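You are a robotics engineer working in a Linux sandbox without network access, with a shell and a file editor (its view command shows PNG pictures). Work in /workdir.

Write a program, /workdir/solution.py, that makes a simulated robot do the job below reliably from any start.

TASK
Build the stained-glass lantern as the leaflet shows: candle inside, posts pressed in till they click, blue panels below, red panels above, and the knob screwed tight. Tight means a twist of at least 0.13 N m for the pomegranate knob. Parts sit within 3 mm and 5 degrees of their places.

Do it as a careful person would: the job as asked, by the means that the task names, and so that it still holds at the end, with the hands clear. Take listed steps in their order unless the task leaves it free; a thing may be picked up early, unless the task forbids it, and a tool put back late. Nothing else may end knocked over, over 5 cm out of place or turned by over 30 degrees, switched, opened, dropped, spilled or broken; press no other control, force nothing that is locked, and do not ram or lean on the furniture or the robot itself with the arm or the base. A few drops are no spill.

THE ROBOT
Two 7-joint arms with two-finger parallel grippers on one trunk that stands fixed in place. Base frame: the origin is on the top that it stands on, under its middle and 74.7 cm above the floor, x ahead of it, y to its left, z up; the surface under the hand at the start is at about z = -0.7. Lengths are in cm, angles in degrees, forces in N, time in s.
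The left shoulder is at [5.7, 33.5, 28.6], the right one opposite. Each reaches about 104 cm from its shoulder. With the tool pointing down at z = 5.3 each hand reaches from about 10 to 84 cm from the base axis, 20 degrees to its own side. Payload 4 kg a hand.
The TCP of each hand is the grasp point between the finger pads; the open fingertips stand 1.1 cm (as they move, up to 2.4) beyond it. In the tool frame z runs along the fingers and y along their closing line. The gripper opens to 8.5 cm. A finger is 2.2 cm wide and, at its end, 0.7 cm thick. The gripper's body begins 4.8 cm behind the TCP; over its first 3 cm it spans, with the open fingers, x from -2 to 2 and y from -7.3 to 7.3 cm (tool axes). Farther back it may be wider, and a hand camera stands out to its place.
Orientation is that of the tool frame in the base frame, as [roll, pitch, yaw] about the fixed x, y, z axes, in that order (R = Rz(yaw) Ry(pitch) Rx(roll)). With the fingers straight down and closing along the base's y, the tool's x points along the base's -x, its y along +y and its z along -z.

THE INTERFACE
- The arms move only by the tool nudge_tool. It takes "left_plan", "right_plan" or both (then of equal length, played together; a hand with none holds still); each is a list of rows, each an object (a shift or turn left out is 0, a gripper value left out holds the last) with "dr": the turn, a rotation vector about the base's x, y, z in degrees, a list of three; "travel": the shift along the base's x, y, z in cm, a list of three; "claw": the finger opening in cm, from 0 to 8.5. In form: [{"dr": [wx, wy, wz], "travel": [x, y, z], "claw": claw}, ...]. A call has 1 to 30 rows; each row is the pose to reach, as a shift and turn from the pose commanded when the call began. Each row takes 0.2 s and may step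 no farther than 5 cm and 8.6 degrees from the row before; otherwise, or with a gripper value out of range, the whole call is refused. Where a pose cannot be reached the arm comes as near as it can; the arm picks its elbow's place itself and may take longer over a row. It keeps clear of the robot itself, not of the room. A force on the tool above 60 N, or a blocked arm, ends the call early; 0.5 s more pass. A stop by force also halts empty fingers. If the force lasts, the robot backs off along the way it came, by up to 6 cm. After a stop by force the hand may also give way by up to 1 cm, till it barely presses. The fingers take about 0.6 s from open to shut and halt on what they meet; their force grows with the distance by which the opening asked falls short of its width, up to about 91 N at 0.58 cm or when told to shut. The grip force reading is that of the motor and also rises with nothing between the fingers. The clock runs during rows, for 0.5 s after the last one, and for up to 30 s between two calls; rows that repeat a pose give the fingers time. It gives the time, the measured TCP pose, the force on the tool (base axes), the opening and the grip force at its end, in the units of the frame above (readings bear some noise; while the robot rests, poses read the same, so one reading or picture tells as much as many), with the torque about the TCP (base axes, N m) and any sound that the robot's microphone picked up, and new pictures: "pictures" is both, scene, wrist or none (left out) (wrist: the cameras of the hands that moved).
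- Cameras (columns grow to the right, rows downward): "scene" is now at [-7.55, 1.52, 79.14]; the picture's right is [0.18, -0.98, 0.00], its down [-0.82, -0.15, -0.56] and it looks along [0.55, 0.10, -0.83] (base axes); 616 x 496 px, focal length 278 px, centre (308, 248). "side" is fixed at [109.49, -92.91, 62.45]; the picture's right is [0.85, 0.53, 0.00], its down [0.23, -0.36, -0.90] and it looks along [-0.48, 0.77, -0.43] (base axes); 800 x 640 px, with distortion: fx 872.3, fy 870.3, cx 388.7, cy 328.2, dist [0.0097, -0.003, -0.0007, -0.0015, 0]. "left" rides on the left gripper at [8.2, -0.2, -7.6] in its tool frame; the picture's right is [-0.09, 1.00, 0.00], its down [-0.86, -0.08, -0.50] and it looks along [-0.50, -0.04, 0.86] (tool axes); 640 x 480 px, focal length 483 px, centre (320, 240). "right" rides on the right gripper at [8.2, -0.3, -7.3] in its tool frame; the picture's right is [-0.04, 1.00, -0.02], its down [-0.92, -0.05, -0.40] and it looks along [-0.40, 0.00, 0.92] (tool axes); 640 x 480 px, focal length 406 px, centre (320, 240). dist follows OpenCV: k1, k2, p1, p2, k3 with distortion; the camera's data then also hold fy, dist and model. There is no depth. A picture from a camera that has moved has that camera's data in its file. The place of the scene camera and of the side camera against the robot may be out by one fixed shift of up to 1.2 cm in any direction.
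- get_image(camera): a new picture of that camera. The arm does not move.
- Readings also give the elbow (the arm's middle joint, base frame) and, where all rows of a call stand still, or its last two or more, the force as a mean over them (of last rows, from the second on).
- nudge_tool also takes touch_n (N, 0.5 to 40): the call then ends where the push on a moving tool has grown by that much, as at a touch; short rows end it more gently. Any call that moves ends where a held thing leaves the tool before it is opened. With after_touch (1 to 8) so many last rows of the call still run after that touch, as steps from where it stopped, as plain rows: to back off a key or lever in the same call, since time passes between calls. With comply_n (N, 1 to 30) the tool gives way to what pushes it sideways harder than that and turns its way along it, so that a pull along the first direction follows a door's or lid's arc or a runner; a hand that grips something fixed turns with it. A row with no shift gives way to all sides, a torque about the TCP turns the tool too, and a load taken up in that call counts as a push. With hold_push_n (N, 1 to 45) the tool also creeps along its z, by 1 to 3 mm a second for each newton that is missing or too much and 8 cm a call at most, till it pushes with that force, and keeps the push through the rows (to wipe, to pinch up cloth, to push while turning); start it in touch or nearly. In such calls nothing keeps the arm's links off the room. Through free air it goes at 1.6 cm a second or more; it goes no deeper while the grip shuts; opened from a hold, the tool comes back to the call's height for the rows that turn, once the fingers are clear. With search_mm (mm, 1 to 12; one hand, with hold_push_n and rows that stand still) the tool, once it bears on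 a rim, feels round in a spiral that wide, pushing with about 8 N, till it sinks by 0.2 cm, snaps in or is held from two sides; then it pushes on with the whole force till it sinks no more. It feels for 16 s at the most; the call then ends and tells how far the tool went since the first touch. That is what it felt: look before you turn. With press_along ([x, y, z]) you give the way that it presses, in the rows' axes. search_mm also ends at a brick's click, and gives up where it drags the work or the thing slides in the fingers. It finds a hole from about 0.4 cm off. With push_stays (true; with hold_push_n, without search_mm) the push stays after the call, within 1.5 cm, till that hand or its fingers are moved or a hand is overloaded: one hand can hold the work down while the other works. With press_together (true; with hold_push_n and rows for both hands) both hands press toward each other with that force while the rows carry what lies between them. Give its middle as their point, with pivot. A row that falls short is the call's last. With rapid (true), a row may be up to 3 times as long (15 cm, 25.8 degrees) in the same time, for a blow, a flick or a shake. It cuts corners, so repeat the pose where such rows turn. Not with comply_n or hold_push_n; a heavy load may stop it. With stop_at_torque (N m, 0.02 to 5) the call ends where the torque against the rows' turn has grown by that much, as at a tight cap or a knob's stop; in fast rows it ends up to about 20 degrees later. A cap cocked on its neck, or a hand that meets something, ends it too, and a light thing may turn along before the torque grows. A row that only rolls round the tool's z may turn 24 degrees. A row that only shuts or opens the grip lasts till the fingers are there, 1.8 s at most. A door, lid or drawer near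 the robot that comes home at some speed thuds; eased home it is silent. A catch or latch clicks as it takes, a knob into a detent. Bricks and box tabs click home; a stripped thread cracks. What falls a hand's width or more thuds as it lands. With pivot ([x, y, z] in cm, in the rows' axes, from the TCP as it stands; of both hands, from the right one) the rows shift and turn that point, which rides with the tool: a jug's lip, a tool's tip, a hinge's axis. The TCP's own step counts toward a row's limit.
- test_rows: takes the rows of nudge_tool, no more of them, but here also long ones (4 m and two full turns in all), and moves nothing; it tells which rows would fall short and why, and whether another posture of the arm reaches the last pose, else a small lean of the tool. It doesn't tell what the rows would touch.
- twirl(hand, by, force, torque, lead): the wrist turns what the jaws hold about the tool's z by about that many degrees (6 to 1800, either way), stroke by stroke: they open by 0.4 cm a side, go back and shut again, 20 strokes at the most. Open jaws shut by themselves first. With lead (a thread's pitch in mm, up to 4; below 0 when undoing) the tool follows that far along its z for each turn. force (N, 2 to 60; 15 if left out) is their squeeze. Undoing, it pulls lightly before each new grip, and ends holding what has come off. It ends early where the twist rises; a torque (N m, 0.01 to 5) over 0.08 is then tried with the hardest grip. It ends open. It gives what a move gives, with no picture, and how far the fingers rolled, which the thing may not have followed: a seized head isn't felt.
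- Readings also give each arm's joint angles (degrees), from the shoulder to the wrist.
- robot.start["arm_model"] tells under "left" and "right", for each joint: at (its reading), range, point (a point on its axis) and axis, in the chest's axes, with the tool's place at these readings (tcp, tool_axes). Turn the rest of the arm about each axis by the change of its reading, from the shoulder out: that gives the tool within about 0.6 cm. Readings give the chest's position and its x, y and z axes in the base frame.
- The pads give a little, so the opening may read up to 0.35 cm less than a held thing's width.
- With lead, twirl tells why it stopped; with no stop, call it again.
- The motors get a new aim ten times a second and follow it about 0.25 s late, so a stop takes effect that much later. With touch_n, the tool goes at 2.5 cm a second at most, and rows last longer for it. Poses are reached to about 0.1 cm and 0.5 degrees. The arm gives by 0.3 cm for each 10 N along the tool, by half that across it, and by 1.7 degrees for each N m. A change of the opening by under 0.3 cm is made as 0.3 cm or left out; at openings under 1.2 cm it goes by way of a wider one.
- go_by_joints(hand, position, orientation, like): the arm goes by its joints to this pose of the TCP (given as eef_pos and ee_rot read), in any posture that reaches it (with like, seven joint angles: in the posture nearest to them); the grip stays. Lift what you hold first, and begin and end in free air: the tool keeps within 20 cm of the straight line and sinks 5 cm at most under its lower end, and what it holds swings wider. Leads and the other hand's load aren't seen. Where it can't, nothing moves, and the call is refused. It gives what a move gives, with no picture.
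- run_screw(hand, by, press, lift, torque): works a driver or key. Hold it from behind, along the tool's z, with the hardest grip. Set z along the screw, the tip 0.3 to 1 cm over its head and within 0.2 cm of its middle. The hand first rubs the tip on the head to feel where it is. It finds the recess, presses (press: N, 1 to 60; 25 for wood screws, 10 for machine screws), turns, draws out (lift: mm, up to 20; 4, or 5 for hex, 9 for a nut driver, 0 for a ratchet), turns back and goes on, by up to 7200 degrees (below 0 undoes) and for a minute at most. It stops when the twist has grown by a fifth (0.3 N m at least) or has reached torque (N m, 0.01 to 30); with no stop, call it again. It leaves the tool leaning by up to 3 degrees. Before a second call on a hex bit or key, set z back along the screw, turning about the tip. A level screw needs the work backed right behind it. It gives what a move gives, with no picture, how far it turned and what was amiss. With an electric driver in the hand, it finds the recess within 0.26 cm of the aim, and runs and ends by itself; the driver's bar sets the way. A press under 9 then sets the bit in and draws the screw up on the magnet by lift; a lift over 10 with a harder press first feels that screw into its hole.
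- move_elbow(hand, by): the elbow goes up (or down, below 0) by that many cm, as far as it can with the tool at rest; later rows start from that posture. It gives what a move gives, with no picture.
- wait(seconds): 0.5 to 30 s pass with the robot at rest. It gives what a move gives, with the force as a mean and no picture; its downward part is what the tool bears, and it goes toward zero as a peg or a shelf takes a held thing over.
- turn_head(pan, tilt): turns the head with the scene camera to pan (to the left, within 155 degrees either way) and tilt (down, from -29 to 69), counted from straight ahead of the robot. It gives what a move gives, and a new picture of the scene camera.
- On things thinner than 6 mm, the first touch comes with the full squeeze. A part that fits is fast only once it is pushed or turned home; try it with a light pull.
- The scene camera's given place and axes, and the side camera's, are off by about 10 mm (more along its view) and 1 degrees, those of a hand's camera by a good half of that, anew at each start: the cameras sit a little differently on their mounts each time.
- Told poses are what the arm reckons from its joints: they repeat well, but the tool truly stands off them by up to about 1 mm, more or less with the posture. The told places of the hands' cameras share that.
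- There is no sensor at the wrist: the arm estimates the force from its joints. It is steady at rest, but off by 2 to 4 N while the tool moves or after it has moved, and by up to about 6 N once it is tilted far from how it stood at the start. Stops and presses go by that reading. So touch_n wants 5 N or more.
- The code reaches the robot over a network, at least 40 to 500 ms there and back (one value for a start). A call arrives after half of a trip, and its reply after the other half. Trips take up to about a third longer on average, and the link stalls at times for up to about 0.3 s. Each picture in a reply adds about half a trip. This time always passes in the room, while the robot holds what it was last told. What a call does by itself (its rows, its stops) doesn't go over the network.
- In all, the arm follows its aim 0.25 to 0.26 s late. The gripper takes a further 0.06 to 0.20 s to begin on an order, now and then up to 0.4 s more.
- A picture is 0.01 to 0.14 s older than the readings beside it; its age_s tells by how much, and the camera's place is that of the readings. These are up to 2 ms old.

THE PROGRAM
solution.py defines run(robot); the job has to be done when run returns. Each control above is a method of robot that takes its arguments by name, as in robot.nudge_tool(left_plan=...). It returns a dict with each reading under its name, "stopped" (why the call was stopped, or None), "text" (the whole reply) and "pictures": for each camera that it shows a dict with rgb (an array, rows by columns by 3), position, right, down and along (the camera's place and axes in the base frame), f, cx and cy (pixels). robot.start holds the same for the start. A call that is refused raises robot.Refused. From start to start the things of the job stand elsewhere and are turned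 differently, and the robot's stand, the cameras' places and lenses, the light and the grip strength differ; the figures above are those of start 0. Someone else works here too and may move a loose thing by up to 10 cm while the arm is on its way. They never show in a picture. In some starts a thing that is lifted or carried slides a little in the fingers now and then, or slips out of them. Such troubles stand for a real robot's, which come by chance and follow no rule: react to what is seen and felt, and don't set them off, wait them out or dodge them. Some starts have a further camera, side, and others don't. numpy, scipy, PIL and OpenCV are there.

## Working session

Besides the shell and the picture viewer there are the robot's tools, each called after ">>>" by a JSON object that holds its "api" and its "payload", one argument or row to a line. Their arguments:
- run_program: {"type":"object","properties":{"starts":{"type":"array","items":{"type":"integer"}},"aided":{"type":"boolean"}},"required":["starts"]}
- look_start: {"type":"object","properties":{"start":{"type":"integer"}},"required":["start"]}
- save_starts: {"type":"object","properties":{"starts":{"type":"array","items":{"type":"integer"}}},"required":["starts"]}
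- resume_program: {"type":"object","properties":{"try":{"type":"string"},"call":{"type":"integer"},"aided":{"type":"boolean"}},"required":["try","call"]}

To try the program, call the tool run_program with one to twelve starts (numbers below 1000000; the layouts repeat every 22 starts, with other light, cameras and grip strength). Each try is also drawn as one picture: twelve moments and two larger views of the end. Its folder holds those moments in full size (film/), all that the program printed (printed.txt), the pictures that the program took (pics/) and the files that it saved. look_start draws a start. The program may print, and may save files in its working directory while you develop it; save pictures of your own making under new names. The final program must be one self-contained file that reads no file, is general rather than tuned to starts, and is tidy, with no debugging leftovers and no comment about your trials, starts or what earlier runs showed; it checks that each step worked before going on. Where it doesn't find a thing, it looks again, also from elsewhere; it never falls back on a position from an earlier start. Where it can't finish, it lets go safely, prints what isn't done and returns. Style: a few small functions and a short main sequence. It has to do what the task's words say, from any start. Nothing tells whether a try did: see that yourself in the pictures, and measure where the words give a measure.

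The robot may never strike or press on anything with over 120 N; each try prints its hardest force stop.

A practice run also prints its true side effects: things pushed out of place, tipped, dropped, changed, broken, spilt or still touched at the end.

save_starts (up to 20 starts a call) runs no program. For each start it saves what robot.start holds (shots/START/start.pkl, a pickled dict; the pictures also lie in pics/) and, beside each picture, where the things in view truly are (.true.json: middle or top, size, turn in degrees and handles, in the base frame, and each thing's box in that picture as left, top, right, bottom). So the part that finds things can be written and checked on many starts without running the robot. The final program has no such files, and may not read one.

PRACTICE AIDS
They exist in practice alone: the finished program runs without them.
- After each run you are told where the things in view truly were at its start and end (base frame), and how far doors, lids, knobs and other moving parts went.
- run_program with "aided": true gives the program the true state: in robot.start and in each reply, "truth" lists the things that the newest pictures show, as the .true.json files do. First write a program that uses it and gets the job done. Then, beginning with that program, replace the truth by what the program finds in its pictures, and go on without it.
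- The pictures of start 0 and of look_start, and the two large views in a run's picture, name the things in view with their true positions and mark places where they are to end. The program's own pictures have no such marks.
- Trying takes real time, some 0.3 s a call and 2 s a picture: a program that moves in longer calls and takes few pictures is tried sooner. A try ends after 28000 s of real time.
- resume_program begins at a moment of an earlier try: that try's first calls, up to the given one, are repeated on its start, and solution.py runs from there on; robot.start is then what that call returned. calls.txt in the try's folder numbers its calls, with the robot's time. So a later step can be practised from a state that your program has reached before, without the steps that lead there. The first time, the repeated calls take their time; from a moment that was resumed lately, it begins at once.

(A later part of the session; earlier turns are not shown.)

```bash
cd /workdir && ls && wc -l src/*.py && cat build.sh && cat src/10_geometry.py src/20_shapes.py src/25_parts.py
```

```text
__pycache__
build.sh
dev
pics
runs
shots
solution.py
src
start0
tmp
tools_montage.py
   79 src/10_geometry.py
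  139 src/20_shapes.py
  119 src/25_parts.py
  105 src/30_vision.py
   77 src/35_find.py
   29 src/37_heights.py
  134 src/40_arm.py
   72 src/45_calibrate.py
  197 src/50_table.py
  162 src/60_plan.py
  298 src/70_job.py
 1411 total
#!/bin/sh
cd /workdir; cat src/[0-9]*.py dev/hooks.py $1 > solution.py; python -m py_compile solution.py
"""Builds the stained-glass lantern: candle, posts, blue panels, rails, red panels, frame, roof, knob.

Parts are found by fitting edge models to the hand cameras' pictures. Lengths are in cm, angles in
degrees, and a pose is a 4 x 4 matrix in the robot's base frame unless said otherwise.
"""
from contextlib import suppress
from copy import copy
from dataclasses import dataclass
from functools import cache, cached_property
from itertools import chain, cycle, islice, product
from operator import itemgetter

import cv2
import numpy as np
from numpy.linalg import inv, norm
from scipy.spatial import ConvexHull, cKDTree
from scipy.spatial.transform import Rotation

UP = np.array([0.0, 0.0, 1.0])
DOWN = np.diag([-1.0, 1.0, -1.0, 1.0])  # the tool with its fingers straight down
CORNERS = [(1, 1), (-1, 1), (-1, -1), (1, -1)]
last = itemgetter(-1)


class Trouble(Exception):
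    """A step did not work."""


# ---------------------------------------------------------------- geometry

def pose(shift=(0, 0, 0), turn=(0, 0, 0)):
    T = np.eye(4)
    T[:3, :3], T[:3, 3] = cv2.Rodrigues(np.radians(turn))[0], shift
    return T


def yawed(angle, shift=(0, 0, 0)):
    return pose(shift, (0, 0, angle))


def raised(T, height):
    return pose(height * UP) @ T


def placed(T, position):
    return pose(position - T[:3, 3]) @ T


def scaled(factor):
    return np.diag([factor, factor, factor, 1.0])


def apply(T, points):
    return np.asarray(points) @ T[:3, :3].T + T[:3, 3]


def unit(v):
    return v / (norm(v, axis=-1, keepdims=True) + 1e-12)


def change(A, B):
    """Shift and rotation vector that lead from pose A to pose B."""
    return B[:3, 3] - A[:3, 3], Rotation.from_matrix(B[:3, :3] @ A[:3, :3].T).as_rotvec(degrees=True)


def near(A, B, distance, angle):
    shift, turn = change(A, B)
    return norm(shift) < distance and norm(turn) < angle


def swing(a, b):
    """The shortest rotation vector that takes direction a to direction b."""
    return unit(np.cross(a, b)) * np.degrees(np.arccos(np.clip(a @ b, -1, 1)))


def heading(v):
    return np.degrees(np.arctan2(v[1], v[0]))


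# ---------------------------------------------------------------- shapes

def rect(a, b, z, x=0, y=0):
    return np.array([(x + i * a, y + j * b, z) for i, j in CORNERS], float)


def box(a, b, bottom, top, x=0, y=0):
    return np.r_[rect(a, b, bottom, x, y), rect(a, b, top, x, y)]


def slat(a, b, c):
    """A box about the origin whose four edges along x are bevelled."""
    return np.r_[box(a, b, 0.13 - c, c - 0.13), box(a, b - 0.1, -c, c)]


def ring(radius, z, x=0, y=0, n=24):
    a = np.arange(n) * 2 * np.pi / n
    return np.c_[x + radius * np.cos(a), y + radius * np.sin(a), np.full(n, z)]


def lathe(*profile, n=24):
    return np.vstack([ring(radius, z, n=n) for radius, z in profile])


class Shape:
    """A union of convex pieces, with points along its edges and along outlines drawn on its faces.

    Sunken outlines, such as panes behind a lattice, show only when they are seen face-on.
    """

    def __init__(self, pieces, outlines=(), step=0.3, sunken=False):
        self.pieces, self.outlines, self.step, self.planes, edges = pieces, () if sunken else outlines, step, [], []
        for piece in pieces:
            hull = ConvexHull(piece)
            self.planes.append(np.unique(hull.equations.round(5), axis=0))
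            for (i, k), j in np.ndenumerate(hull.neighbors):
                n1, n2 = hull.equations[[i, j], :3]
                if i < j and n1 @ n2 < 0.999:
                    edges.append((*piece[np.delete(hull.simplices[i], k)], n1, n2))
        for line in outlines:
            normal = unit(np.cross(line[1] - line[0], line[2] - line[1]))
            edges += [(a, b, normal, 0 * UP) for a, b in zip(line, np.roll(line, 1, 0))]
        rows = []
        for a, b, n1, n2 in edges:
            n, along = max(round(norm(b - a) / step), min(3, int(norm(b - a) / 0.3) + 1)), unit(b - a)
            rows += [(a + (b - a) * (i + 0.5) / n, along, n1, n2) for i in range(n)]
        p, along, n1, n2 = np.transpose(rows, (1, 0, 2))
        keep = np.minimum(self.distance(p + .01 * n1 - .003 * n2), self.distance(p + .01 * n2 - .003 * n1)) > 0
        keep |= ~n2.any(1)
        self.points, self.along, self.n1, self.n2 = p[keep], along[keep], n1[keep], n2[keep]
        self.sunken = sunken & ~self.n2.any(1)

    @cached_property
    def skin(self):
        """Points scattered densely over the surface."""
        faces = np.vstack([piece[ConvexHull(piece).simplices] for piece in self.pieces])
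        areas = norm(np.cross(faces[:, 1] - faces[:, 0], faces[:, 2] - faces[:, 0]), axis=1) / 2
        faces = faces.repeat(np.ceil(30 * areas).astype(int), 0)
        return (np.random.default_rng(0).dirichlet([1, 1, 1], len(faces))[:, :, None] * faces).sum(1)

    def resized(self, factor):
        shape = copy(self)
        shape.points, shape.skin = self.points * factor, self.skin * factor
        shape.pieces, shape.outlines = ([line * factor for line in lines] for lines in (self.pieces, self.outlines))
        shape.planes = [planes * [1, 1, 1, factor] for planes in self.planes]
        return shape

    def distance(self, points):
        return np.min([(h[:, :3] @ points.T + h[:, 3:]).max(0) for h in self.planes], 0)

    def hides(self, points, eye):
        """Which of the points lie behind the shape as seen from the eye."""
        hidden, rays = np.zeros(len(points), bool), eye - points
        starts = points + 0.03 * unit(rays)
        for h in self.planes:
            slope = h[:, :3] @ rays.T + 1e-12
            t = -(h[:, :3] @ starts.T + h[:, 3:] + 1e-3) / slope
            hidden |= np.where(slope < 0, t, 0).max(0).clip(0) < np.where(slope > 0, t, 1).min(0).clip(None, 1)
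        return hidden

    def behind(self, others):
        """This shape as partly hidden by (shape, pose) pairs."""
        screened = copy(self)
        screened.planes = self.planes + [planes @ inv(T) for shape, T in others for planes in shape.planes]
        return screened

    def sharpness(self, eye):
        """How surely each edge point shows: fully on a silhouette, less on a crease, where it depends on the light."""
        rays = unit(eye - self.points)
        front1, front2 = ((rays * n).sum(1) > 0.72 * self.sunken for n in (self.n1, self.n2))
        return (front1 ^ front2) + 0.3 * (front1 & front2 & ((self.n1 * self.n2).sum(1) < 0.75))

    def visible(self, eye):
        i = np.flatnonzero(self.sharpness(eye))
        return i[~self.hides(self.points[i] + 0.25 * self.sunken[i, None] * self.n1[i], eye)]


def joined(members):
    """One shape made of (shape, pose) pairs."""
    return Shape([apply(T, p) for shape, T in members for p in shape.pieces],
                 [apply(T, p) for shape, T in members for p in shape.outlines], members[0][0].step)


def glazed(panes):
    """A panel with these panes on both faces."""
    return Shape([slat(4.27, 0.235, 3.3)], [apply(pose(turn=(a, 0, 0)), pane) for pane in panes for a in (90, -90)], 0.2, True)


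def fingertip(width):
    """How far the fingertips stand beyond the TCP at this opening."""
    return np.sqrt(5.715 ** 2 - (width / 2 - 0.6) ** 2) - 3.29


def pads(width):
    """The two rounded finger pads in the tool frame, with the seams between their rubber and metal."""
    tip, w = fingertip(width), width / 2
    face = [(0.8, tip - 4, 0), (1.1, tip - 3.7, 0), *ring(0.55, 0, 0.55, tip - 0.55, n=16)]
    pad = np.array([(s * x, w + y, z) for (x, z, _), s, y in product(face, (1, -1), (0, 0.65))])
    seam = rect(0.25, 1.6, 1.1, w + 0.4, tip - 2.1)[:, [2, 0, 1]]
    return Shape([pad, pad * [1, -1, 1]], [seam, seam[::-1] * [1, -1, 1]], step=0.15)


def fingers(width):
    """Pads, their backs and the links that carry them, as convex pieces in the tool frame."""
    tip, w = fingertip(width), width / 2
    link = np.r_[rect(1.4, 0.7, tip - 3.6, 0, w + 0.7), rect(1.5, 1.5, tip - 4.3, 0, w + 1.5), box(2, 3.2 + w / 9, -8, -5.8, 0, 3.2 + w / 9)]
    half = [box(1.1, 0.36, tip - 3.7, tip, 0, w + 0.36), box(0.8, 0.68, tip - 3.7, tip - 0.65, 0, w + 0.68), link]
    return half + [piece * [1, -1, 1] for piece in half]


@cache
def hand_points(width):
    """Points on the whole hand in the tool frame; its upper parts are taken a little larger than they are."""
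    hand = Shape(fingers(width) + [
        box(2.2, 4.5, -10, -7), lathe((4.2, -9.7), (5, -17), (5.5, -36), n=12), box(2.3, 2, -13, -8.2, 8.1),
        box(1.5, 2.2, -12, -8.2, -4.4), box(4.4, 5, -17, -13.5, 4.4)], step=0.5)
    return np.r_[hand.points, hand.skin[::25]]


# ---------------------------------------------------------------- the kit at its nominal size

PITCH, BOARD, ARC = 4.92, 0.72, np.radians([0, 30, 60, 90])
FREE = (.5, .5, .5, 5, 5, 5)
QUARTERS = [yawed(angle) for angle in (0, 90, 180, 270)]
BASE = Shape([np.vstack([box(a, a, 0.4 - h, 0.9 + h) for a, h in zip(6.95 + 0.4 * np.cos(ARC), 0.4 * np.sin(ARC))]),
              box(6.41, 6.41, 1, 2.8)],
             [rect(0.595, 0.595, 2.8, i * PITCH, j * PITCH) for i, j in CORNERS] + [ring(1.76, 2.8, n=36)], 0.4)
CANDLE = Shape([lathe((1.69, 0), (1.69, 4.9), n=36)])
POST = Shape([box(0.555, 0.555, 0, 1.3), box(0.47, 0.47, 1.25, 15.63),
              lathe((0.34, 15.5), (0.34, 16.25), (0.21, 16.47), n=12)]
             + [apply(T, np.r_[box(0.335, 0.335, 1.25, 15.44, 0.605, 0.605), rect(0.215, 0.215, 15.63, 0.615, 0.615)])
                for T in QUARTERS], step=0.6)
BLUE_PANEL = glazed([apply(yawed(22.5), ring(1.27, 0.05, n=8))] + [rect(0.76, 0.55, 0.05, 2.19 * i, 2 * j) for i, j in CORNERS])
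RED_PANEL = glazed([ring(0.9, 0.05, 1.05 * i, 1.05 * j, 4) for i, j in CORNERS + [(-2, 0), (0, 0), (2, 0)]])
RAIL = Shape([box(3.82, 0.567, -0.567, 0.567), slat(4.29, 0.24, 0.55)], step=0.2)
FRAME = Shape([apply(T, box(6.12, 1.17, 0, 1.22, 0, 4.95)) for T in QUARTERS],
              [ring(0.39, 1.22, i * PITCH, j * PITCH, 12) for i, j in CORNERS], 0.4)
ROOF = Shape([np.r_[box(4.8, 4.8, 0.65, 0.9), rect(1.22, 1.22, 3.44)], box(3.6, 3.6, 0, 0.7),
              lathe((1.125, 3.3), (1.125, 4.8)), lathe((0.21, 4.7), (0.21, 6.05), n=12)])
KNOB = Shape([lathe((0.88, 0), (1.215, 0.5), (1.34, 1.2), (1.19, 1.9), (1.02, 2.25), (0.38, 2.8)),
              lathe((0.36, 2.75), (0.62, 3.2), n=12)])
POST_BOARD = Shape([box(15.05, 14.1, 0, BOARD)] + [box(1.4, 1.4, 0.5, 2, -3.3, y) for y in (-9.9, -3.3, 3.3, 9.9)], step=1)
PANEL_BOARD = Shape([box(15.05, 14.1, 0, BOARD)]
                    + [box(0.85, 3.8, 0.5, 1.7, x, y) for x, y in product((-3.85, 1.45, 6.7, 12), (-6.45, 6.45))], step=1)
LEAFLET = Shape([np.r_[rect(0.1, 20, 0.2, 7.1), rect(0, 20, 25.6, -7.2)]], step=1)
PEDESTAL = Shape([lathe((6, 0), (6, 35), n=12), box(6.5, 6.5, 0, 1.5)], step=1)


@dataclass(eq=False)
class Grasp:
    """The tool's pose on a part, the part's width there, the opening to come with, and how poor a choice it is."""
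    pose: np.ndarray
    width: float
    opening: float
    cost: float

    @cached_property
    def hand(self):
        """Points on the open and on the closed hand, in the tool frame."""
        closed = hand_points(round(self.width, 1))
        return np.r_[hand_points(round(self.opening, 1)), closed[closed[:, 2] > -3] - 0.15 * UP]


class Kind:
    """A sort of thing at the kit's size.

    turns: the rotations that leave it the same. doubt: how freely it can stand, along and about its axes.
    grips: places for the pads' round ends (y is the closing line), each with the width there; the first is best.
    seats: its places in the frame of the lantern's base. entry: how far it sinks into a seat.
    """

    def __init__(self, name, scale, shape, turns=(), doubt=(), grips=(), leans=(), seats=(), entry=0):
        self.name, self.turns, self.doubt, self.entry, self.grasps = name, turns, doubt, entry * scale, []
        self.shape = shape.resized(scale)
        self.middle, self.seats = self.shape.points.mean(0), [placed(T, T[:3, 3] * scale) for T in seats]
        for (grip, width), lean, room in product(grips, leans, (2, 0.8, 0.4)):
            T = placed(grip, grip[:3, 3] * scale) @ pose(0.55 * abs(np.sin(np.radians(lean))) * UP, (0, lean, 0))
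            T = T @ DOWN @ pose((0.55 - fingertip(width * scale)) * UP)
            cost = abs(lean) / 12 + min(3, norm((grip - grips[0][0])[:3, 3])) + (room < 1) + 4 * (room < 0.5)
            if width + room < 8:
                self.grasps.append(Grasp(T, width * scale, width * scale + room, cost))


def kit(s):
    def sides(z, x=0):
        return [T @ pose((x, PITCH, z)) for T in QUARTERS]

    def across(x, y):
        return pose((x, y, 0), (-90, 0, 0))

    flips = [pose(turn=turn) for turn in ((0, 0, 0), (0, 0, 180), (180, 0, 0), (0, 180, 0))]
    round_, flat = [yawed(a) for a in range(0, 360, 30)], (.5, .5, .02, .1, .1, 5)
    small, wide = range(-40, 41, 10), [*range(-60, 61, 10), -90, 90]
    panel = [(pose((x, 0, z)), 0.48) for x, z in product((0, -1.2, 1.2, -2.2, 2.2), (2.1, 2.6))]
    panel += [(across(x, 0.33), 6.6) for x in (-1.5, 1.5, -2.3, 2.3, -3.2, 3.2)]
    rail = [(pose((x, 0, 0.15)), 1.13) for x in (0, -0.8, 0.8, -1.5, 1.5, -3, 3)]
    rail += [(across(x, 0.15), 1.13) for x in (-1.2, 1.2, -2.8, 2.8)]
    return {kind.name: kind for kind in [
        Kind("base", s, BASE, [pose()], flat, [(T @ yawed(a, (0, 4.05, 2.2)), 4.7) for T, a in product(QUARTERS, (0, 180))],
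             small, [pose()]),
        Kind("candle", s, CANDLE, round_, flat, [(pose(3.1 * UP), 3.4)], wide, [pose(1.27 * UP)], 1.53),
        Kind("post", s, POST, QUARTERS, (.5, .5, .02, 2, 2, 5), [(pose((x, 0, 13.4)), 1.89) for x in (0, -0.3, 0.3)],
             wide, sides(1.55, PITCH), 1.25),
        Kind("blue panel", s, BLUE_PANEL, flips, flat, panel, small, sides(6.1), 14.4),
        Kind("rail", s, RAIL, flips, (.5, .5, .5, .1, 5, 5), rail, small, sides(9.97), 7.8),
        Kind("red panel", s, RED_PANEL, flips, flat, panel, small, sides(13.83), 6.65),
        Kind("frame", s, FRAME, QUARTERS, FREE, [(yawed(a, (0, 4.95, 0.72)), 2.34) for a in (0, 180)], small,
             [pose(17.18 * UP)], 0.85),
        Kind("roof", s, ROOF, QUARTERS, FREE, [(yawed(a, 4.2 * UP), 2.25) for a in (0, 45)], small,
             [pose(17.78 * UP)], 0.65),
        Kind("knob", s, KNOB, round_, flat, [(pose(0.8 * UP), 2.66)], wide, [pose(22.58 * UP)], 1.3),
        Kind("post board", s, POST_BOARD), Kind("panel board", s, PANEL_BOARD),
        Kind("leaflet", 1, LEAFLET), Kind("pedestal", 1, PEDESTAL)]}


@dataclass(eq=False)
class Thing:
    kind: Kind
    pose: np.ndarray
    redness: float = 0.0

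    @property
    def points(self):
        return apply(self.pose, self.kind.shape.points)

    @property
    def fallen(self):
        return abs(self.pose[2, 2]) < 0.8

    def variations(self):
        """The same thing slid along its length; a panel also tipped about its top."""
        along = self.pose[:3, np.ptp(self.kind.shape.points, axis=0).argmax()]
        top = pose((*self.pose[:2, 3], self.points[:, 2].max()))
        moves = [pose(d * along) for d in np.linspace(-3.5, 3.5, 11)]
        moves += [top @ pose(turn=a * along) @ inv(top) for a in (-45, -25, -12, 12, 25, 45) if "panel" in self.kind.name]
        return [Thing(self.kind, move @ self.pose) for move in moves]
```

```bash
cd /workdir && cat src/30_vision.py src/35_find.py
```

```text
# ---------------------------------------------------------------- edge fitting

def camera_pose(picture):
    axes = np.transpose([picture[key] for key in ("right", "down", "along")])
    return pose(picture["position"], Rotation.from_matrix(axes).as_rotvec(degrees=True))


def sample(image, pixels):
    return cv2.remap(image, pixels.astype("f4"), None, cv2.INTER_LINEAR)


class View:
    """A hand camera's picture, with the tool pose it was taken from and a mask of what is in the way."""

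    def __init__(self, picture, tool, mount, wood):
        self.tool, self.mount, self.wood = tool, mount, wood
        self.focal, self.centre = picture["f"], np.array([picture["cx"], picture["cy"]]) - 0.5
        self.image = cv2.GaussianBlur(picture["rgb"].astype("f4"), (0, 0), 0.8)
        self.mask_out([])

    @property
    def camera(self):
        return self.tool @ self.mount

    def pixels(self, to_camera, points):
        q = apply(to_camera, points)
        return q[..., :2] / np.maximum(q[..., 2:], 0.3) * self.focal + self.centre

    def mask_out(self, pieces):
        """Hides convex pieces that are given in the tool frame."""
        mask = np.ones(self.image.shape[:2], "f4")
        for piece in pieces:
            cv2.fillConvexPoly(mask, cv2.convexHull(self.pixels(inv(self.mount), piece).astype("i4")), 0)
        self.mask = cv2.erode(mask, np.ones((9, 9)), borderValue=0)
        return self

    def colours(self, points):
        """The picture's colours at a grid of points, and which of them it shows."""
        pixels = self.pixels(inv(self.camera), points)
        return sample(self.image, pixels), sample(self.mask, pixels)

    def shows(self, points):
        return self.colours(points[None])[1].mean() > 0.6


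def match_edges(shape, view, to_camera, reach):
    """Pairs each visible edge point with the picture's edge across it: points, pixels, normals, sharpness, weights."""
    eye = inv(to_camera)[:3, 3]
    i = shape.visible(eye)
    i = i[sample(view.mask, view.pixels(to_camera, shape.points)[None])[0, i] > 0.9]
    if not len(i):
        return np.zeros((0, 3)), np.zeros((0, 2)), np.zeros((0, 2)), np.zeros(0), np.zeros(0)
    points = shape.points[i]
    pixels = view.pixels(to_camera, points)
    along = unit(view.pixels(to_camera, points + 0.01 * shape.along[i]) - pixels)
    across = along[:, ::-1] * [1, -1]
    offsets = np.arange(-reach - 1.5, reach + 1.6, 0.5)
    lines = pixels[:, None] + offsets[:, None] * across[:, None]
    colours = np.mean([sample(view.image, lines + k * along[:, None]) for k in (-1, 0, 1)], 0)
    steps = norm(colours[:, 4:] - colours[:, :-4], axis=2)
    before, at, after, offsets = steps[:, :-2], steps[:, 1:-1], steps[:, 2:], offsets[3:-3]
    contrast = at / (norm(colours[:, 3:-3], axis=2) + 40) * sample(view.mask, lines[:, 3:-3])
    weights = np.where((at >= before) & (at > after), contrast ** 2 / (contrast ** 2 + 0.06 ** 2), 0)
    best = np.arange(len(points)), (weights * np.exp(-0.5 * (offsets / reach) ** 2)).argmax(1)
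    peak = 0.25 * (before - after)[best] / np.minimum((before - 2 * at + after)[best], -1e-6)
    pixels += (offsets[best[1]] + peak.clip(-0.3, 0.3))[:, None] * across
    return points, pixels, across, shape.sharpness(eye)[i], weights[best]


def solve(terms, spread, reaches):
    """Finds the parameters q that lay shapes on the edges of views, and the share of edges that agree.

    A term is (shape, view, function from q and view to the shape's pose in that camera's frame).
    """
    spread = np.array(spread, float) + 1e-5
    q = np.zeros(len(spread))
    for reach in reaches:
        matches = [(view, place, *match_edges(shape, view, place(q, view), reach)) for shape, view, place in terms]
        sharpness, strength = (np.concatenate([match[k] for match in matches]) for k in (-2, -1))
        if len(strength) < 8:
            return q, 0.0

        def misses(q):
            return np.concatenate([((view.pixels(place(q, view), points) - pixels) * across).sum(1)
                                   for view, place, points, pixels, across, *_ in matches if len(points)])

        miss = misses(q)
        slopes = np.transpose([(misses(q + d) - miss) * 1e3 for d in np.diag(spread) * 1e-3])
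        step = np.zeros(len(q))
        for width in np.geomspace(reach, max(0.8, reach / 4), 8):
            weight = sharpness * strength / (1 + ((miss + slopes @ step) / width) ** 2) ** 2
            step = -np.linalg.solve(slopes.T * weight @ slopes + np.eye(len(q)), slopes.T * weight @ miss + q / spread)
        q = q + step * spread
    return q, np.average(strength * np.exp(-0.5 * ((miss + slopes @ step) / 0.8) ** 2), weights=sharpness)


def fit(shape, T, views, spread, reaches=(8, 5, 3, 2, 2)):
    """Refines a shape's pose and tells how well it fits. Spread is the doubt along and about its own axes."""
    def moved(q):
        return T @ pose(q[:3], q[3:])

    q, score = solve([(shape, view, lambda q, view: inv(view.camera) @ moved(q)) for view in views], spread, reaches)
    return moved(q), score


# ---------------------------------------------------------------- finding things

CELL = 0.15
# What a part's tint should be: weights for red, green and blue, and the least that they add up to.
COLOURS = {"candle": ((0, 0, 1), 0.35), "knob": ((1, -1, 0), 0.3), "rail": ((1, -2, 1), 0),
           "blue panel": ((-1, 0, 1), 0.3), "red panel": ((-1, 1, 0), 0.25)}


def level_grid(views, z):
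    """Points in a level plane under the cameras."""
    eyes = np.array([view.camera[:3, 3] for view in views])
    (x0, y0, _), (x1, y1, _) = eyes.min(0) - 0.45 * eyes[0, 2], eyes.max(0) + 0.45 * eyes[0, 2]
    x, y = np.mgrid[x0:x1:CELL, y0:y1:CELL]
    return np.dstack([x, y, np.full(x.shape, z)])


def evidence(views, grid):
    """What the views agree on in a level plane: edges (as vectors of twice their angle) and dark spots."""
    edges, lightest, count = 0, 0, 0.3
    for view in views:
        colours, shown = view.colours(grid)
        (dx, dy), light = np.gradient(colours, axis=(0, 1)), norm(colours, axis=2) + 40
        edge = ((dx + 1j * dy) ** 2).sum(2) / light ** 2
        edges, count = edges + shown * edge / (abs(edge) + 0.03 ** 2), count + shown
        lightest = np.maximum(lightest, light * shown)
    darkness = 1 - lightest / (cv2.blur(lightest, (35, 35)) + 1)
    return np.array([edges.real / count, edges.imag / count, np.tanh(3 * darkness)]) * (count > 2)


def candidates(shape, rest, views, yaws, count, dark=0):
    """The poses, turned and shifted from the resting pose, at which the shape's main outline shows best."""
    i = shape.visible(apply(inv(rest), 1000 * UP))
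    points, along = apply(rest, shape.points[i]), shape.along[i] @ rest[:3, :3].T
    level = max((abs(points[:, 2] - z) < 0.15 for z in sorted(points[:, 2])), key=sum)
    grid = level_grid(views, points[level, 2].mean())
    points, along = points[level] @ [1, 1j, 0] / CELL, along[level] @ [1, 1j, 0]
    fields, half, scores = evidence(views, grid), int(abs(points).max()) + 3, []
    for turn in np.exp(1j * np.radians(yaws)):
        cells, edge = (points * turn).round() + half * (1 + 1j), -(along * turn) ** 2
        templates = (np.histogram2d(cells.real, cells.imag, range(2 * half + 2), weights=weights)[0] / len(edge)
                     for weights in (edge.real, edge.imag, dark * abs(edge)))
        score = sum(cv2.filter2D(field, -1, template) for field, template in zip(fields, templates))
        scores.append(cv2.GaussianBlur(score, (0, 0), 0.7))
    best, which = np.max(scores, 0), np.argmax(scores, 0)
    peaks = np.argwhere((best == cv2.dilate(best, np.ones((13, 13)))) & (best > 0.15))
    peaks = sorted(map(tuple, peaks), key=lambda cell: -best[cell])[:count]
    return [yawed(yaws[which[cell]], grid[cell] * [1, 1, 0]) @ rest for cell in peaks]


def tints(views, points):
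    """The logarithms of red, green and blue that the views show at these points, less those of the base's wood."""
    shown = [np.log(colours[mask > 0.9] + 10) - view.wood for view in views for colours, mask in [view.colours(points[None])]]
    return np.vstack(shown + [np.zeros(3)])


def off_colour(part, views):
    """How far a part's colour is from what it should be. A fallen panel is judged by the panes beside its middle."""
    name, points = part.kind.name, (part.kind.shape.points + part.kind.middle) / 2
    if name not in COLOURS or "panel" in name and not part.fallen:
        return 0
    if "panel" in name:
        points = list(product((-2.4, -2, 2, 2.4), [0], (-0.3, 0, 0.3)))
    weights, least = COLOURS[name]
    return max(0, least - np.median(tints(views, apply(part.pose, points)) @ weights))


def redness(part, views):
    """Above zero for a red panel and below for a blue one. If it stands its colour tells, else the panes that fitted."""
    if part.fallen:
        return 1 if part.kind.name == "red panel" else -1
    glass = apply(part.pose, list(product(np.linspace(-3.3, 3.3, 24), [0], np.linspace(-1.5, 2.2, 12))))
    views = sorted((view for view in views if view.shows(glass)),
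                   key=lambda view: abs(unit((view.camera - part.pose)[:3, 3]) @ part.pose[:3, 1]))
    red, green, blue = tints(views[-2:], glass).T
    return np.percentile(red - green, 75) + np.percentile(red - blue, 15) - 0.07
```

```bash
cd /workdir && cat src/37_heights.py src/40_arm.py src/45_calibrate.py src/50_table.py
```

```text
# ---------------------------------------------------------------- keeping clear

class Heights:
    """A map of how high the things on the table stand: as they are, and with room to spare round them."""

    def __init__(self, things, table):
        self.close = np.full((800, 1200), table, "f4")
        for thing in things:
            points = apply(thing.pose, thing.kind.shape.skin)
            np.maximum.at(self.close, self.cells(points), points[:, 2].astype("f4"))
        self.close = cv2.erode(cv2.dilate(self.close, np.ones((7, 7))), np.ones((5, 5)))
        self.roomy = cv2.dilate(self.close, cv2.getStructuringElement(cv2.MORPH_ELLIPSE, (15, 15)))
        self.travel = np.maximum(self.roomy, table + 6) + 1.5

    @staticmethod
    def cells(points):
        return tuple(((points[:, :2] + [15, 90]) / CELL).astype(int).clip(0, [799, 1199]).T)

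    def bed(self, face):
        """The height at which the middle of a flat face comes to rest when it is let down, and its normal then."""
        middle, ground = face.mean(0), np.c_[face[:, :2], self.close[self.cells(face)]]
        planes = ConvexHull(np.r_[ground, [middle - 20 * UP]]).equations
        return min(((middle[2] - (n[:3] @ middle + n[3]) / n[2], n[:3]) for n in planes if n[2] > 0.1), key=itemgetter(0))

    def gap(self, level, points):
        """How far the points stay above one of the maps."""
        return (points[:, 2] - level[self.cells(points)]).min()


# ---------------------------------------------------------------- arms

PLAIN_POSTURE = [-32, 1, 0, 89, 0, 90, 42]  # either arm's joint angles at home with the elbow up


class Arm:
    """One arm with its gripper and hand camera."""

    def __init__(self, robot, name):
        self.robot, self.name, self.side = robot, name, 1 if name == "left" else -1
        model = robot.start["arm_model"][name]
        shoulder, elbow, wrist = np.array(model["point"])[[1, 3, 5]]
        self.shoulder = shoulder + robot.start["chest position"]
        self.links = norm(elbow - shoulder), norm(wrist - elbow), norm(model["tcp"] - wrist)
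        self.home = yawed(170 * self.side, (34, 50 * self.side, 40)) @ DOWN
        self.heard = ""
        self.read(robot.start)
        self.held = None  # a held thing has its pose in the tool frame
        self.told_mount = inv(self.pose) @ camera_pose(robot.start["pictures"][name])
        self.mount, self.wood = self.told_mount.copy(), np.zeros(3)  # all views share these, so they change in place

    def read(self, reply):
        self.reply, self.width, self.torque = reply, reply[self.name + "_grip_width"], reply[self.name + "_moment"][2]
        self.joints = reply[self.name + "_joint angles"]
        self.heard += str(reply.get("heard") or "")
        turn = Rotation.from_euler("xyz", reply[self.name + "_ee_rot"], degrees=True)
        self.pose = pose(reply[self.name + "_eef_pos"], turn.as_rotvec(degrees=True))

    def look(self):
        picture = self.robot.get_image(camera=self.name)["pictures"][self.name]
        return View(picture, camera_pose(picture) @ inv(self.told_mount), self.mount, self.wood).mask_out(fingers(self.width))

    def look_from(self, T, **options):
        self.move(T, **options)
        return self.look()

    def over(self, position, yaw):
        """The tool pose that puts the camera at this place, looking straight down."""
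        return yawed(yaw + 90, position) @ pose(turn=(180, 0, 0)) @ inv(self.mount)

    def wrist(self, T):
        """The wrist's place as seen from the shoulder."""
        return T[:3, 3] - self.links[2] * T[:3, 2] - self.shoulder

    def angles(self, T):
        """The tool's lean (a rotation vector), its yaw, and that yaw counted from the wrist's mid-range."""
        lean = swing(-UP, T[:3, 2])
        middle = heading(self.wrist(T)) + 175 * self.side
        twist = (heading(-(pose(turn=-lean) @ T)[:3, 0]) - middle + 180) % 360 - 180
        return lean, middle + twist, twist

    def reaches(self, T, spare=0.0):
        wrist, (upper, lower, _) = self.wrist(T), self.links
        span = norm(wrist)
        if not 25.5 + spare < span < upper + lower - 1.6 - spare or T[2, 2] > -0.55 or T[1, 3] * self.side < -26:
            return False
        droop = np.degrees(np.arccos((lower ** 2 + span ** 2 - upper ** 2) / (2 * lower * span)))
        forearm = apply(pose(turn=droop * unit(np.cross(UP, wrist))), unit(wrist))
        return forearm @ T[:3, 2] > np.cos(np.radians(114 - 4 * spare)) and abs(self.angles(T)[2]) < 150 - 15 * spare

    def line(self, A, B, step=4.5):
        """Poses from A to B, turning the way round that the wrist allows."""
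        (lean0, yaw0, _), (lean1, yaw1, _) = self.angles(A), self.angles(B)
        shift = B[:3, 3] - A[:3, 3]
        n = int(max(norm(shift) / step, (abs(yaw1 - yaw0) + norm(lean1 - lean0)) / 8)) + 1
        return [pose(A[:3, 3] + t * shift, lean0 + t * (lean1 - lean0)) @ yawed(yaw0 + t * (yaw1 - yaw0)) @ DOWN
                for t in np.arange(1, n + 1) / n]

    def route(self, A, B, heights, width, held):
        """Poses that lead up from A, across everything in the way and down to B; none if out of reach."""
        points = hand_points(round(width, 1))
        if held:
            points = np.r_[points, apply(held.pose, held.kind.shape.points)]

        def leg(A, B):
            level = max(T[2, 3] - heights.gap(heights.travel, apply(T, points)) for T in [A] + self.line(A, B, 1.5))
            up, down = (raised(T, max(0, level - T[2, 3])) for T in (A, B))
            return self.line(A, up) + [up] + self.line(up, down) + [down] + self.line(down, B)

        nearer = [[pose(0.4 * (self.home - T)[:3, 3] * [1, 1, 0]) @ T] for T in (B, A)]
        ways = (sum(map(leg, [A] + via, via + [B]), []) for via in [[]] + nearer)
        return next((way for way in ways if all(self.reaches(T, -0.3) for T in way)), [])

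    def follow(self, poses, claw=None, **options):
        """Goes through the poses and tells whether it got to the last one."""
        poses = [self.pose] + poses
        for i in range(1, len(poses), 30):
            rows = [dict(travel=shift.tolist(), dr=turn.tolist(), **({} if claw is None else {"claw": float(claw)}))
                    for shift, turn in (change(poses[i - 1], T) for T in poses[i:i + 30])]
            self.read(self.robot.nudge_tool(**{self.name + "_plan": rows}, **options))
            if self.held and ("left the tool" in self.reply["text"] or self.width < 0.15):
                self.held = None
                raise Trouble(f"a part slipped from the {self.name} hand")
            if self.reply["stopped"] or not near(poses[i + len(rows) - 1], self.pose, 1, 3):
                return False
        return True

    def move(self, T, step=4.5, **options):
        return self.follow(self.line(self.pose, T, step) + [T, T], **options)

    def travel(self, T, heights, claw=None):
        """Goes over the things on the table to T. If its joints run out on the way, it unwinds and tries again."""
        for _ in range(2):
            way = self.route(self.pose, T, heights, claw or self.width, self.held)
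            if way and self.follow(way + [T, T], claw):
                return
            if way and self.reply["stopped"]:
                break
            self.unwind()
        raise Trouble(f"the {self.name} arm could not get to {T[:3, 3].round()}")

    def lower(self, T, height):
        """Lowers the tool onto T from this height, slowly at both ends, till it touches; gives the height left."""
        levels = [height]
        while levels[-1] > -0.7:
            levels.append(levels[-1] - (0.5 if 1 < levels[-1] < height - 2 else 0.18))
        self.follow([raised(T, level) for level in levels], touch_n=6)
        return (self.pose - T)[2, 3]

    def grip(self, claw):
        self.follow([self.pose] * 2, claw)

    def unwind(self):
        """Rises, turns the wrist away from the end of its range, goes home and takes a plain posture there."""
        sense, high = self.side * np.sign(self.joints[6]), raised(self.pose, self.home[2, 3] - self.pose[2, 3])
        self.follow(self.line(self.pose, high) + [high @ yawed(-sense * a) for a in range(0, 81, 8)])
        self.move(self.home)
        if abs(self.joints[2]) > 25 and self.pose[2, 3] > self.home[2, 3] - 5:
            turn = Rotation.from_matrix(self.home[:3, :3]).as_euler("xyz", degrees=True)
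            with suppress(self.robot.Refused):
                self.read(self.robot.go_by_joints(hand=self.name, position=self.home[:3, 3].tolist(),
                                                  orientation=turn.tolist(), like=PLAIN_POSTURE))


# ---------------------------------------------------------------- hand cameras

def survey(arm, shift=0):
    """Pictures from above of this arm's half of the table."""
    places = [(x, y) for y, way in ((54, 1), (37, -1), (20, 1), (3, -1)) for x in (31, 46, 61)[::way]]
    return [arm.look_from(arm.over((x - shift, (y + shift) * arm.side, 48), 180), claw=8.5) for x, y in places]


def circle(arm, centre):
    """Pictures of one place, with the camera turned four ways."""
    away, views = unit((centre - arm.shoulder) * [1, 1, 0]), []
    for twist in (-125, -45, 45, 125):
        upright = arm.over(43 * UP, heading(away) + 175 * arm.side + twist)
        poses = [pose(centre, lean * np.cross(away, UP)) @ upright for lean in range(5, 30, 3)]
        views += [arm.look_from(T) for T in [T for T in poses if arm.reaches(T, 0.3)][:1]]
    return views


def align_with_fingers(arm, views):
    """Corrects the camera's place by where the fingers show; returns a picture of the fingers alone."""
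    still, shape = copy(views[0]).mask_out([]), pads(arm.width)
    still.image = np.median([view.image for view in views], 0)
    shifts = product(np.linspace(-1.2, 1.2, 8), np.linspace(-1.2, 1.2, 8), np.linspace(-2.8, 2.8, 9))
    fits = (fit(shape, still.tool @ pose(arm.mount[:3, :3] @ d), [still], (1, 1, 1, 0, 0, 0), (14, 8, 4, 2, 2))
            for d in shifts)
    arm.mount[:] = inv(max(fits, key=last)[0]) @ still.camera
    for view in views:
        view.mask_out(fingers(arm.width))
    return still


def spot_base(views):
    """The rough pose and size of the lantern's base, and how well it fits."""
    found = []
    for size in (0.96, 1, 1.04, 1.08):
        shape = BASE.resized(size)
        for T in candidates(shape, pose(-0.5 * UP), views, np.arange(0, 90, 3), 3):
            found.append((size, *fit(shape, T, views, (1, 1, 1, 0, 0, 3))))
    return max(found, key=last, default=(1, np.eye(4), 0))


def calibrate(arm):
    """Finds how the camera sits on the hand, from the fingers and the base: views, base pose, kit size."""
    for shift in (0, 5, -3):
        views = survey(arm, shift)
        still = align_with_fingers(arm, views)
        size, rough, _ = spot_base(views[6:])
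        around, tool = circle(arm, rough[:3, 3]), views[-2].tool

        def attempt(tilt):
            def unpack(q):
                fix = pose(q[:3], q[3:6] + tilt)
                return fix, placed(rough, apply(tool @ fix @ inv(tool), rough[:3, 3]) + q[6:9]) @ yawed(q[9]), size + q[10]

            def base_in(q, view):
                fix, T, s = unpack(q)
                return inv(view.tool @ fix @ view.mount) @ T @ scaled(s)

            terms = [(BASE, view, base_in) for view in views[6:] + around]
            terms.append((pads(arm.width), still, lambda q, view: inv(unpack(q)[0] @ view.mount)))
            q, score = solve(terms, [0.1] * 3 + [1] * 6 + [3, 0.03], (8, 6, 4, 3, 2, 2))
            return *unpack(q), score

        fix, base, size, score = max(map(attempt, product((-0.8, 0, 0.8), (-0.8, 0, 0.8), [0])), key=last)
        if score > 0.55:
            arm.mount[:] = fix @ arm.mount
            arm.wood += np.median(tints(views, apply(base, size * ring(3.3, 2.8, n=60))), 0)
            arm.move(arm.home)
            return views, base, size
    raise Trouble("the lantern's base was not found")


# ---------------------------------------------------------------- what is on the table

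STEPS = ("base", "candle", "post", "blue panel", "rail", "red panel", "frame", "roof", "knob")
NUDGES = [(0, 0, 0), (0.3, 0, 0), (-0.3, 0, 0), (0, 0.3, 0), (0, -0.3, 0)]
UPRIGHT, FALLEN = (0, 0, 0), (90, 0, 0)
LEFT_PARTS, RIGHT_PARTS = ("post", "frame", "roof", "candle", "knob"), ("blue panel", "red panel", "rail")


class Table:
    """Where the lantern, the loose parts and the fixtures are."""

    def __init__(self, base, size, arms):
        self.kinds, self.size, self.level, self.base = kit(size), size, base[2, 3], base
        self.loose, self.built = [Thing(self.kinds["base"], base)], []  # built parts have poses in the base's frame
        self.fixtures = [Thing(self.kinds["pedestal"], pose((*arm.shoulder[:2], self.level))) for arm in arms]

    def things(self):
        return [Thing(part.kind, self.base @ part.pose) for part in self.built] + self.loose + self.fixtures

    def heights(self, without=None):
        return Heights([thing for thing in self.things() if thing is not without], self.level)

    def build_on(self, base):
        self.loose.remove(base)
        self.base, self.built = base.pose, [Thing(base.kind, np.eye(4))]

    def free_seats(self, kind):
        return [self.base @ T for T in kind.seats if not any(near(T, part.pose, 0.5, 360) for part in self.built)]

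    def to_do(self):
        return [kind for kind in map(self.kinds.get, STEPS) if self.free_seats(kind)]

    def missing(self, kind):
        return len(self.free_seats(kind)) - sum(part.kind is kind for part in self.loose)

    def taken(self, part):
        """Whether something else is at the part's middle."""
        middle, name = apply(part.pose, [part.kind.middle]), part.kind.name
        margin = 0 if name == "knob" or "panel" in name and part.fallen else 0.35
        return any(thing.kind.shape.distance(apply(inv(thing.pose), middle))[0] < margin for thing in self.things())

    def neighbours(self, parts):
        """The loose parts, other than posts, that lie close to these, and then those close to them."""
        queue = list(parts)
        for part in queue:
            gaps = {other: part.kind.shape.distance(apply(inv(part.pose), other.points)).min() for other in self.loose}
            for other in sorted(gaps, key=gaps.get):
                if gaps[other] < 3 and other not in queue and other.kind.name != "post":
                    queue.append(other)
                    yield other

    def resting(self, kind, turn=UPRIGHT, height=0.0):
        T = pose(turn=turn)
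        return raised(T, self.level + height * self.size - apply(T, kind.shape.points)[:, 2].min())

    def settled(self, kind, T):
        """A pose that is almost on the table or a board put onto it, and made level if it almost is."""
        axis = max(np.r_[T[:3, :3].T, -T[:3, :3].T], key=last)
        level = placed(pose(turn=swing(axis, UP)) @ T, T[:3, 3]) if axis[2] > 0.999 else T
        gaps = self.level + np.array([0, BOARD * self.size]) - apply(level, kind.shape.points)[:, 2].min()
        return next((raised(level, gap) for gap in gaps if -0.15 < gap < 0.35), T)

    def free_places(self, part, turn=UPRIGHT, yaws=(0, 90), step=4):
        """Poses for a part on flat and empty ground, those with the most room round them first."""
        heights, rest, places = self.heights(part), self.resting(part.kind, turn), []
        others = cKDTree(np.vstack([thing.points for thing in self.things()
                                    if thing is not part and thing not in self.boards()]))
        for x, y, yaw in product(range(26, 59, step), range(-40, 41, step), yaws):
            T = yawed(yaw, (x, y, 0)) @ rest
            points = apply(T, part.kind.shape.skin[::5])
            ground = heights.close[heights.cells(points)].min()
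            if heights.roomy[heights.cells(points)].max() < min(ground + 0.1, self.level + 1):
                room = min(others.query(points[::20])[0].min(), 8) - 0.05 * norm((T - part.pose)[:2, 3])
                places.append((raised(T, ground - self.level), room))
        return [T for T, room in sorted(places, key=last, reverse=True)]

    def screened(self, part, T):
        """A part's shape as its neighbours hide it at this pose."""
        close = [thing for thing in self.things() if norm((thing.pose - T)[:2, 3]) < (35 if thing in self.fixtures else 9)]
        return part.kind.shape.behind([(thing.kind.shape, inv(T) @ thing.pose) for thing in close if thing is not part])

    def in_sight(self, part, views):
        """Whether at least two of the views show most of the part."""
        shape = self.screened(part, part.pose)
        eyes = [apply(inv(part.pose), view.camera[:3, 3]) for view in views if view.shows(part.points)]
        return sum(len(shape.visible(eye)) > 0.55 * len(part.kind.shape.visible(eye)) for eye in eyes) > 1

    def boards(self):
        return [thing for thing in self.fixtures if "board" in thing.kind.name]

    def sunk(self, part):
        """The share of a part's edges that would lie inside the table or a board."""
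        under = part.points * [1, 1, 0] + (self.level + 0.3) * UP
        on_board = sum(board.kind.shape.distance(apply(inv(board.pose), under)) < 0 for board in self.boards())
        return np.mean(part.points[:, 2] < self.level + BOARD * on_board - 0.3)

    def refit(self, part, views, poses=(), reaches=(5, 4, 3, 2, 2)):
        """A part as the views show it, starting from its own or from these poses, and how well it fits."""
        fits, doubt = [], part.kind.doubt if abs(part.pose[2, 2]) > 0.999 else FREE
        for start in poses or [part.pose]:
            T, score = fit(self.screened(part, start), start, views, doubt, reaches)
            seen = Thing(part.kind, self.settled(part.kind, T))
            fits.append((seen, score - off_colour(seen, views) - 0.3 * self.sunk(seen)))
        return max(fits, key=last)

    def refit_lantern(self, views, poses=()):
        """Tells whether the views show the lantern, where it stood or else at one of these poses."""
        shape = joined([(part.kind.shape, part.pose) for part in self.built])
        poses = poses or [pose(d) @ self.base for d in NUDGES]
        T, score = max((fit(shape, T, views, (.5, .5, 0, 0, 0, 2)) for T in poses), key=last)
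        if score > 0.42:
            self.base = max(T @ QUARTERS, key=lambda T: T[:3, 0] @ self.base[:3, 0])
        return score > 0.42

    def find_fixture(self, name, views, side):
        """Adds a fixture that stands to this side of the base."""
        kind = self.kinds[name]
        poses = candidates(kind.shape, self.resting(kind), views, np.arange(-45, 45, 1.5), 99)
        poses = [T for T in poses if (T - self.base)[:2, 3] @ side > 12][:14]
        fits = [fit(kind.shape, T, views, (1, 2, 0, 0, 0, 1), (30, 20, 12, 8, 5, 3, 2)) for T in poses]
        self.fixtures += [Thing(kind, T) for T, score in sorted(fits, key=last)[-1:] if score > 0.3]

    def guesses(self, kind, views, turns, heights):
        """Parts of this kind wherever the views suggest one, resting in one of these ways."""
        poses, count = [], 50 if kind.name == "rail" else 4 * self.missing(kind) + 6
        for rest in (self.resting(kind, *way) for way in product(turns, heights)):
            radius = norm(apply(rest, kind.shape.points)[:, :2], axis=1).max()
            alike = sum(np.allclose(rest[2], (rest @ turn)[2]) for turn in kind.turns)
            poses += candidates(kind.shape, rest, views, np.arange(0, 360 / alike, 17 / radius), count, kind.name in ("post", "knob"))
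        return [Thing(kind, T) for T in poses]

    def find(self, guesses, views, standards=(0.62, 0.5)):
        """Adds missing parts from the best guesses. Guesses that fall short are shifted, tipped and tried again."""
        def possible(part):
            return self.missing(part.kind) > 0 and not self.taken(part) and self.in_sight(part, views)

        for enough in standards:
            fits = sorted((self.refit(guess, views) for guess in filter(possible, guesses)), key=last, reverse=True)
            for part, score in fits:
                if score > enough and possible(part):
                    part.redness = redness(part, views)
                    self.loose.append(part)
            unsure = islice((part for part, _ in fits if possible(part)), 8)
            guesses = [guess for part in unsure for guess in part.variations()]

    def sort_panels(self):
        blue, red = self.kinds["blue panel"], self.kinds["red panel"]
        panels = sorted((part for part in self.loose if part.kind in (blue, red)), key=lambda part: part.redness)
        blues = max(sum(part.redness < 0 for part in panels), len(panels) - len(self.free_seats(red)))
        for i, part in enumerate(panels):
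            part.kind = blue if i < min(blues, len(self.free_seats(blue))) else red

    def take_stock(self, left, right):
        self.find_fixture("leaflet", left[6:] + right, (-1, 0))
        self.find_fixture("post board", left, (0, 1))
        self.find_fixture("panel board", right, (0, -1))
        for name in LEFT_PARTS + RIGHT_PARTS:
            views, turns = left if name in LEFT_PARTS else right, [UPRIGHT, FALLEN] if name == "rail" else [UPRIGHT]
            self.find(self.guesses(self.kinds[name], views, turns, [BOARD] if name == "post" else [0, BOARD]), views)
        self.sort_panels()

    def refresh(self, views):
        """Fits the things in sight anew, and forgets the loose parts that are no longer where they were."""
        base = self.kinds["base"]
        if self.built and sum(view.shows(Thing(base, self.base).points) for view in views) > 1 and not self.refit_lantern(views):
            self.refit_lantern(views, [T for guess in self.guesses(base, views, [UPRIGHT], [0]) for T in guess.pose @ QUARTERS])
        for board in [board for board in self.boards() if self.in_sight(board, views)]:
            board.pose = fit(board.kind.shape, board.pose, views, (1, 1, 0, 0, 0, 1), (12, 8, 5, 3, 2))[0]
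        for part in [part for part in self.loose if self.in_sight(part, views)]:
            seen, score = self.refit(part, views)
            part.pose = seen.pose
            if score < 0.45:
                self.loose.remove(part)

    def search(self, views):
        """Looks for the missing parts: standing, fallen, or left in or on their seats."""
        due = self.to_do()[0]
        guesses = [Thing(due, raised(seat, h)) for seat in self.free_seats(due) for h in np.arange(0, due.entry + 0.3, 0.4)]
        for kind in [kind for kind in self.to_do() if self.missing(kind) > 0]:
            guesses += self.guesses(kind, views, [UPRIGHT], (0, BOARD, 1.7))
            if kind.name not in ("base", "frame", "roof"):
                guesses += self.guesses(kind, views, [FALLEN], (0, BOARD, 1.2, 1.7, 2.2, 2.7))
        self.find(guesses, views, (0.62, 0.56, 0.5))
        self.sort_panels()

    def review(self, views):
        """After a mishap, finds the lantern and the parts again. One that sits right and needs no force is built."""
        due = self.to_do()[0]
        self.refresh(views)
        self.search(views)
        for part, seat in product(self.loose, self.free_seats(due)):
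            fits = any(near(T, seat, 0.28, 2.5) for T in part.pose @ due.turns)
            if part.kind is due and fits and due.name not in ("base", "post", "knob"):
                self.loose.remove(part)
                self.built.append(Thing(due, inv(self.base) @ seat))
```

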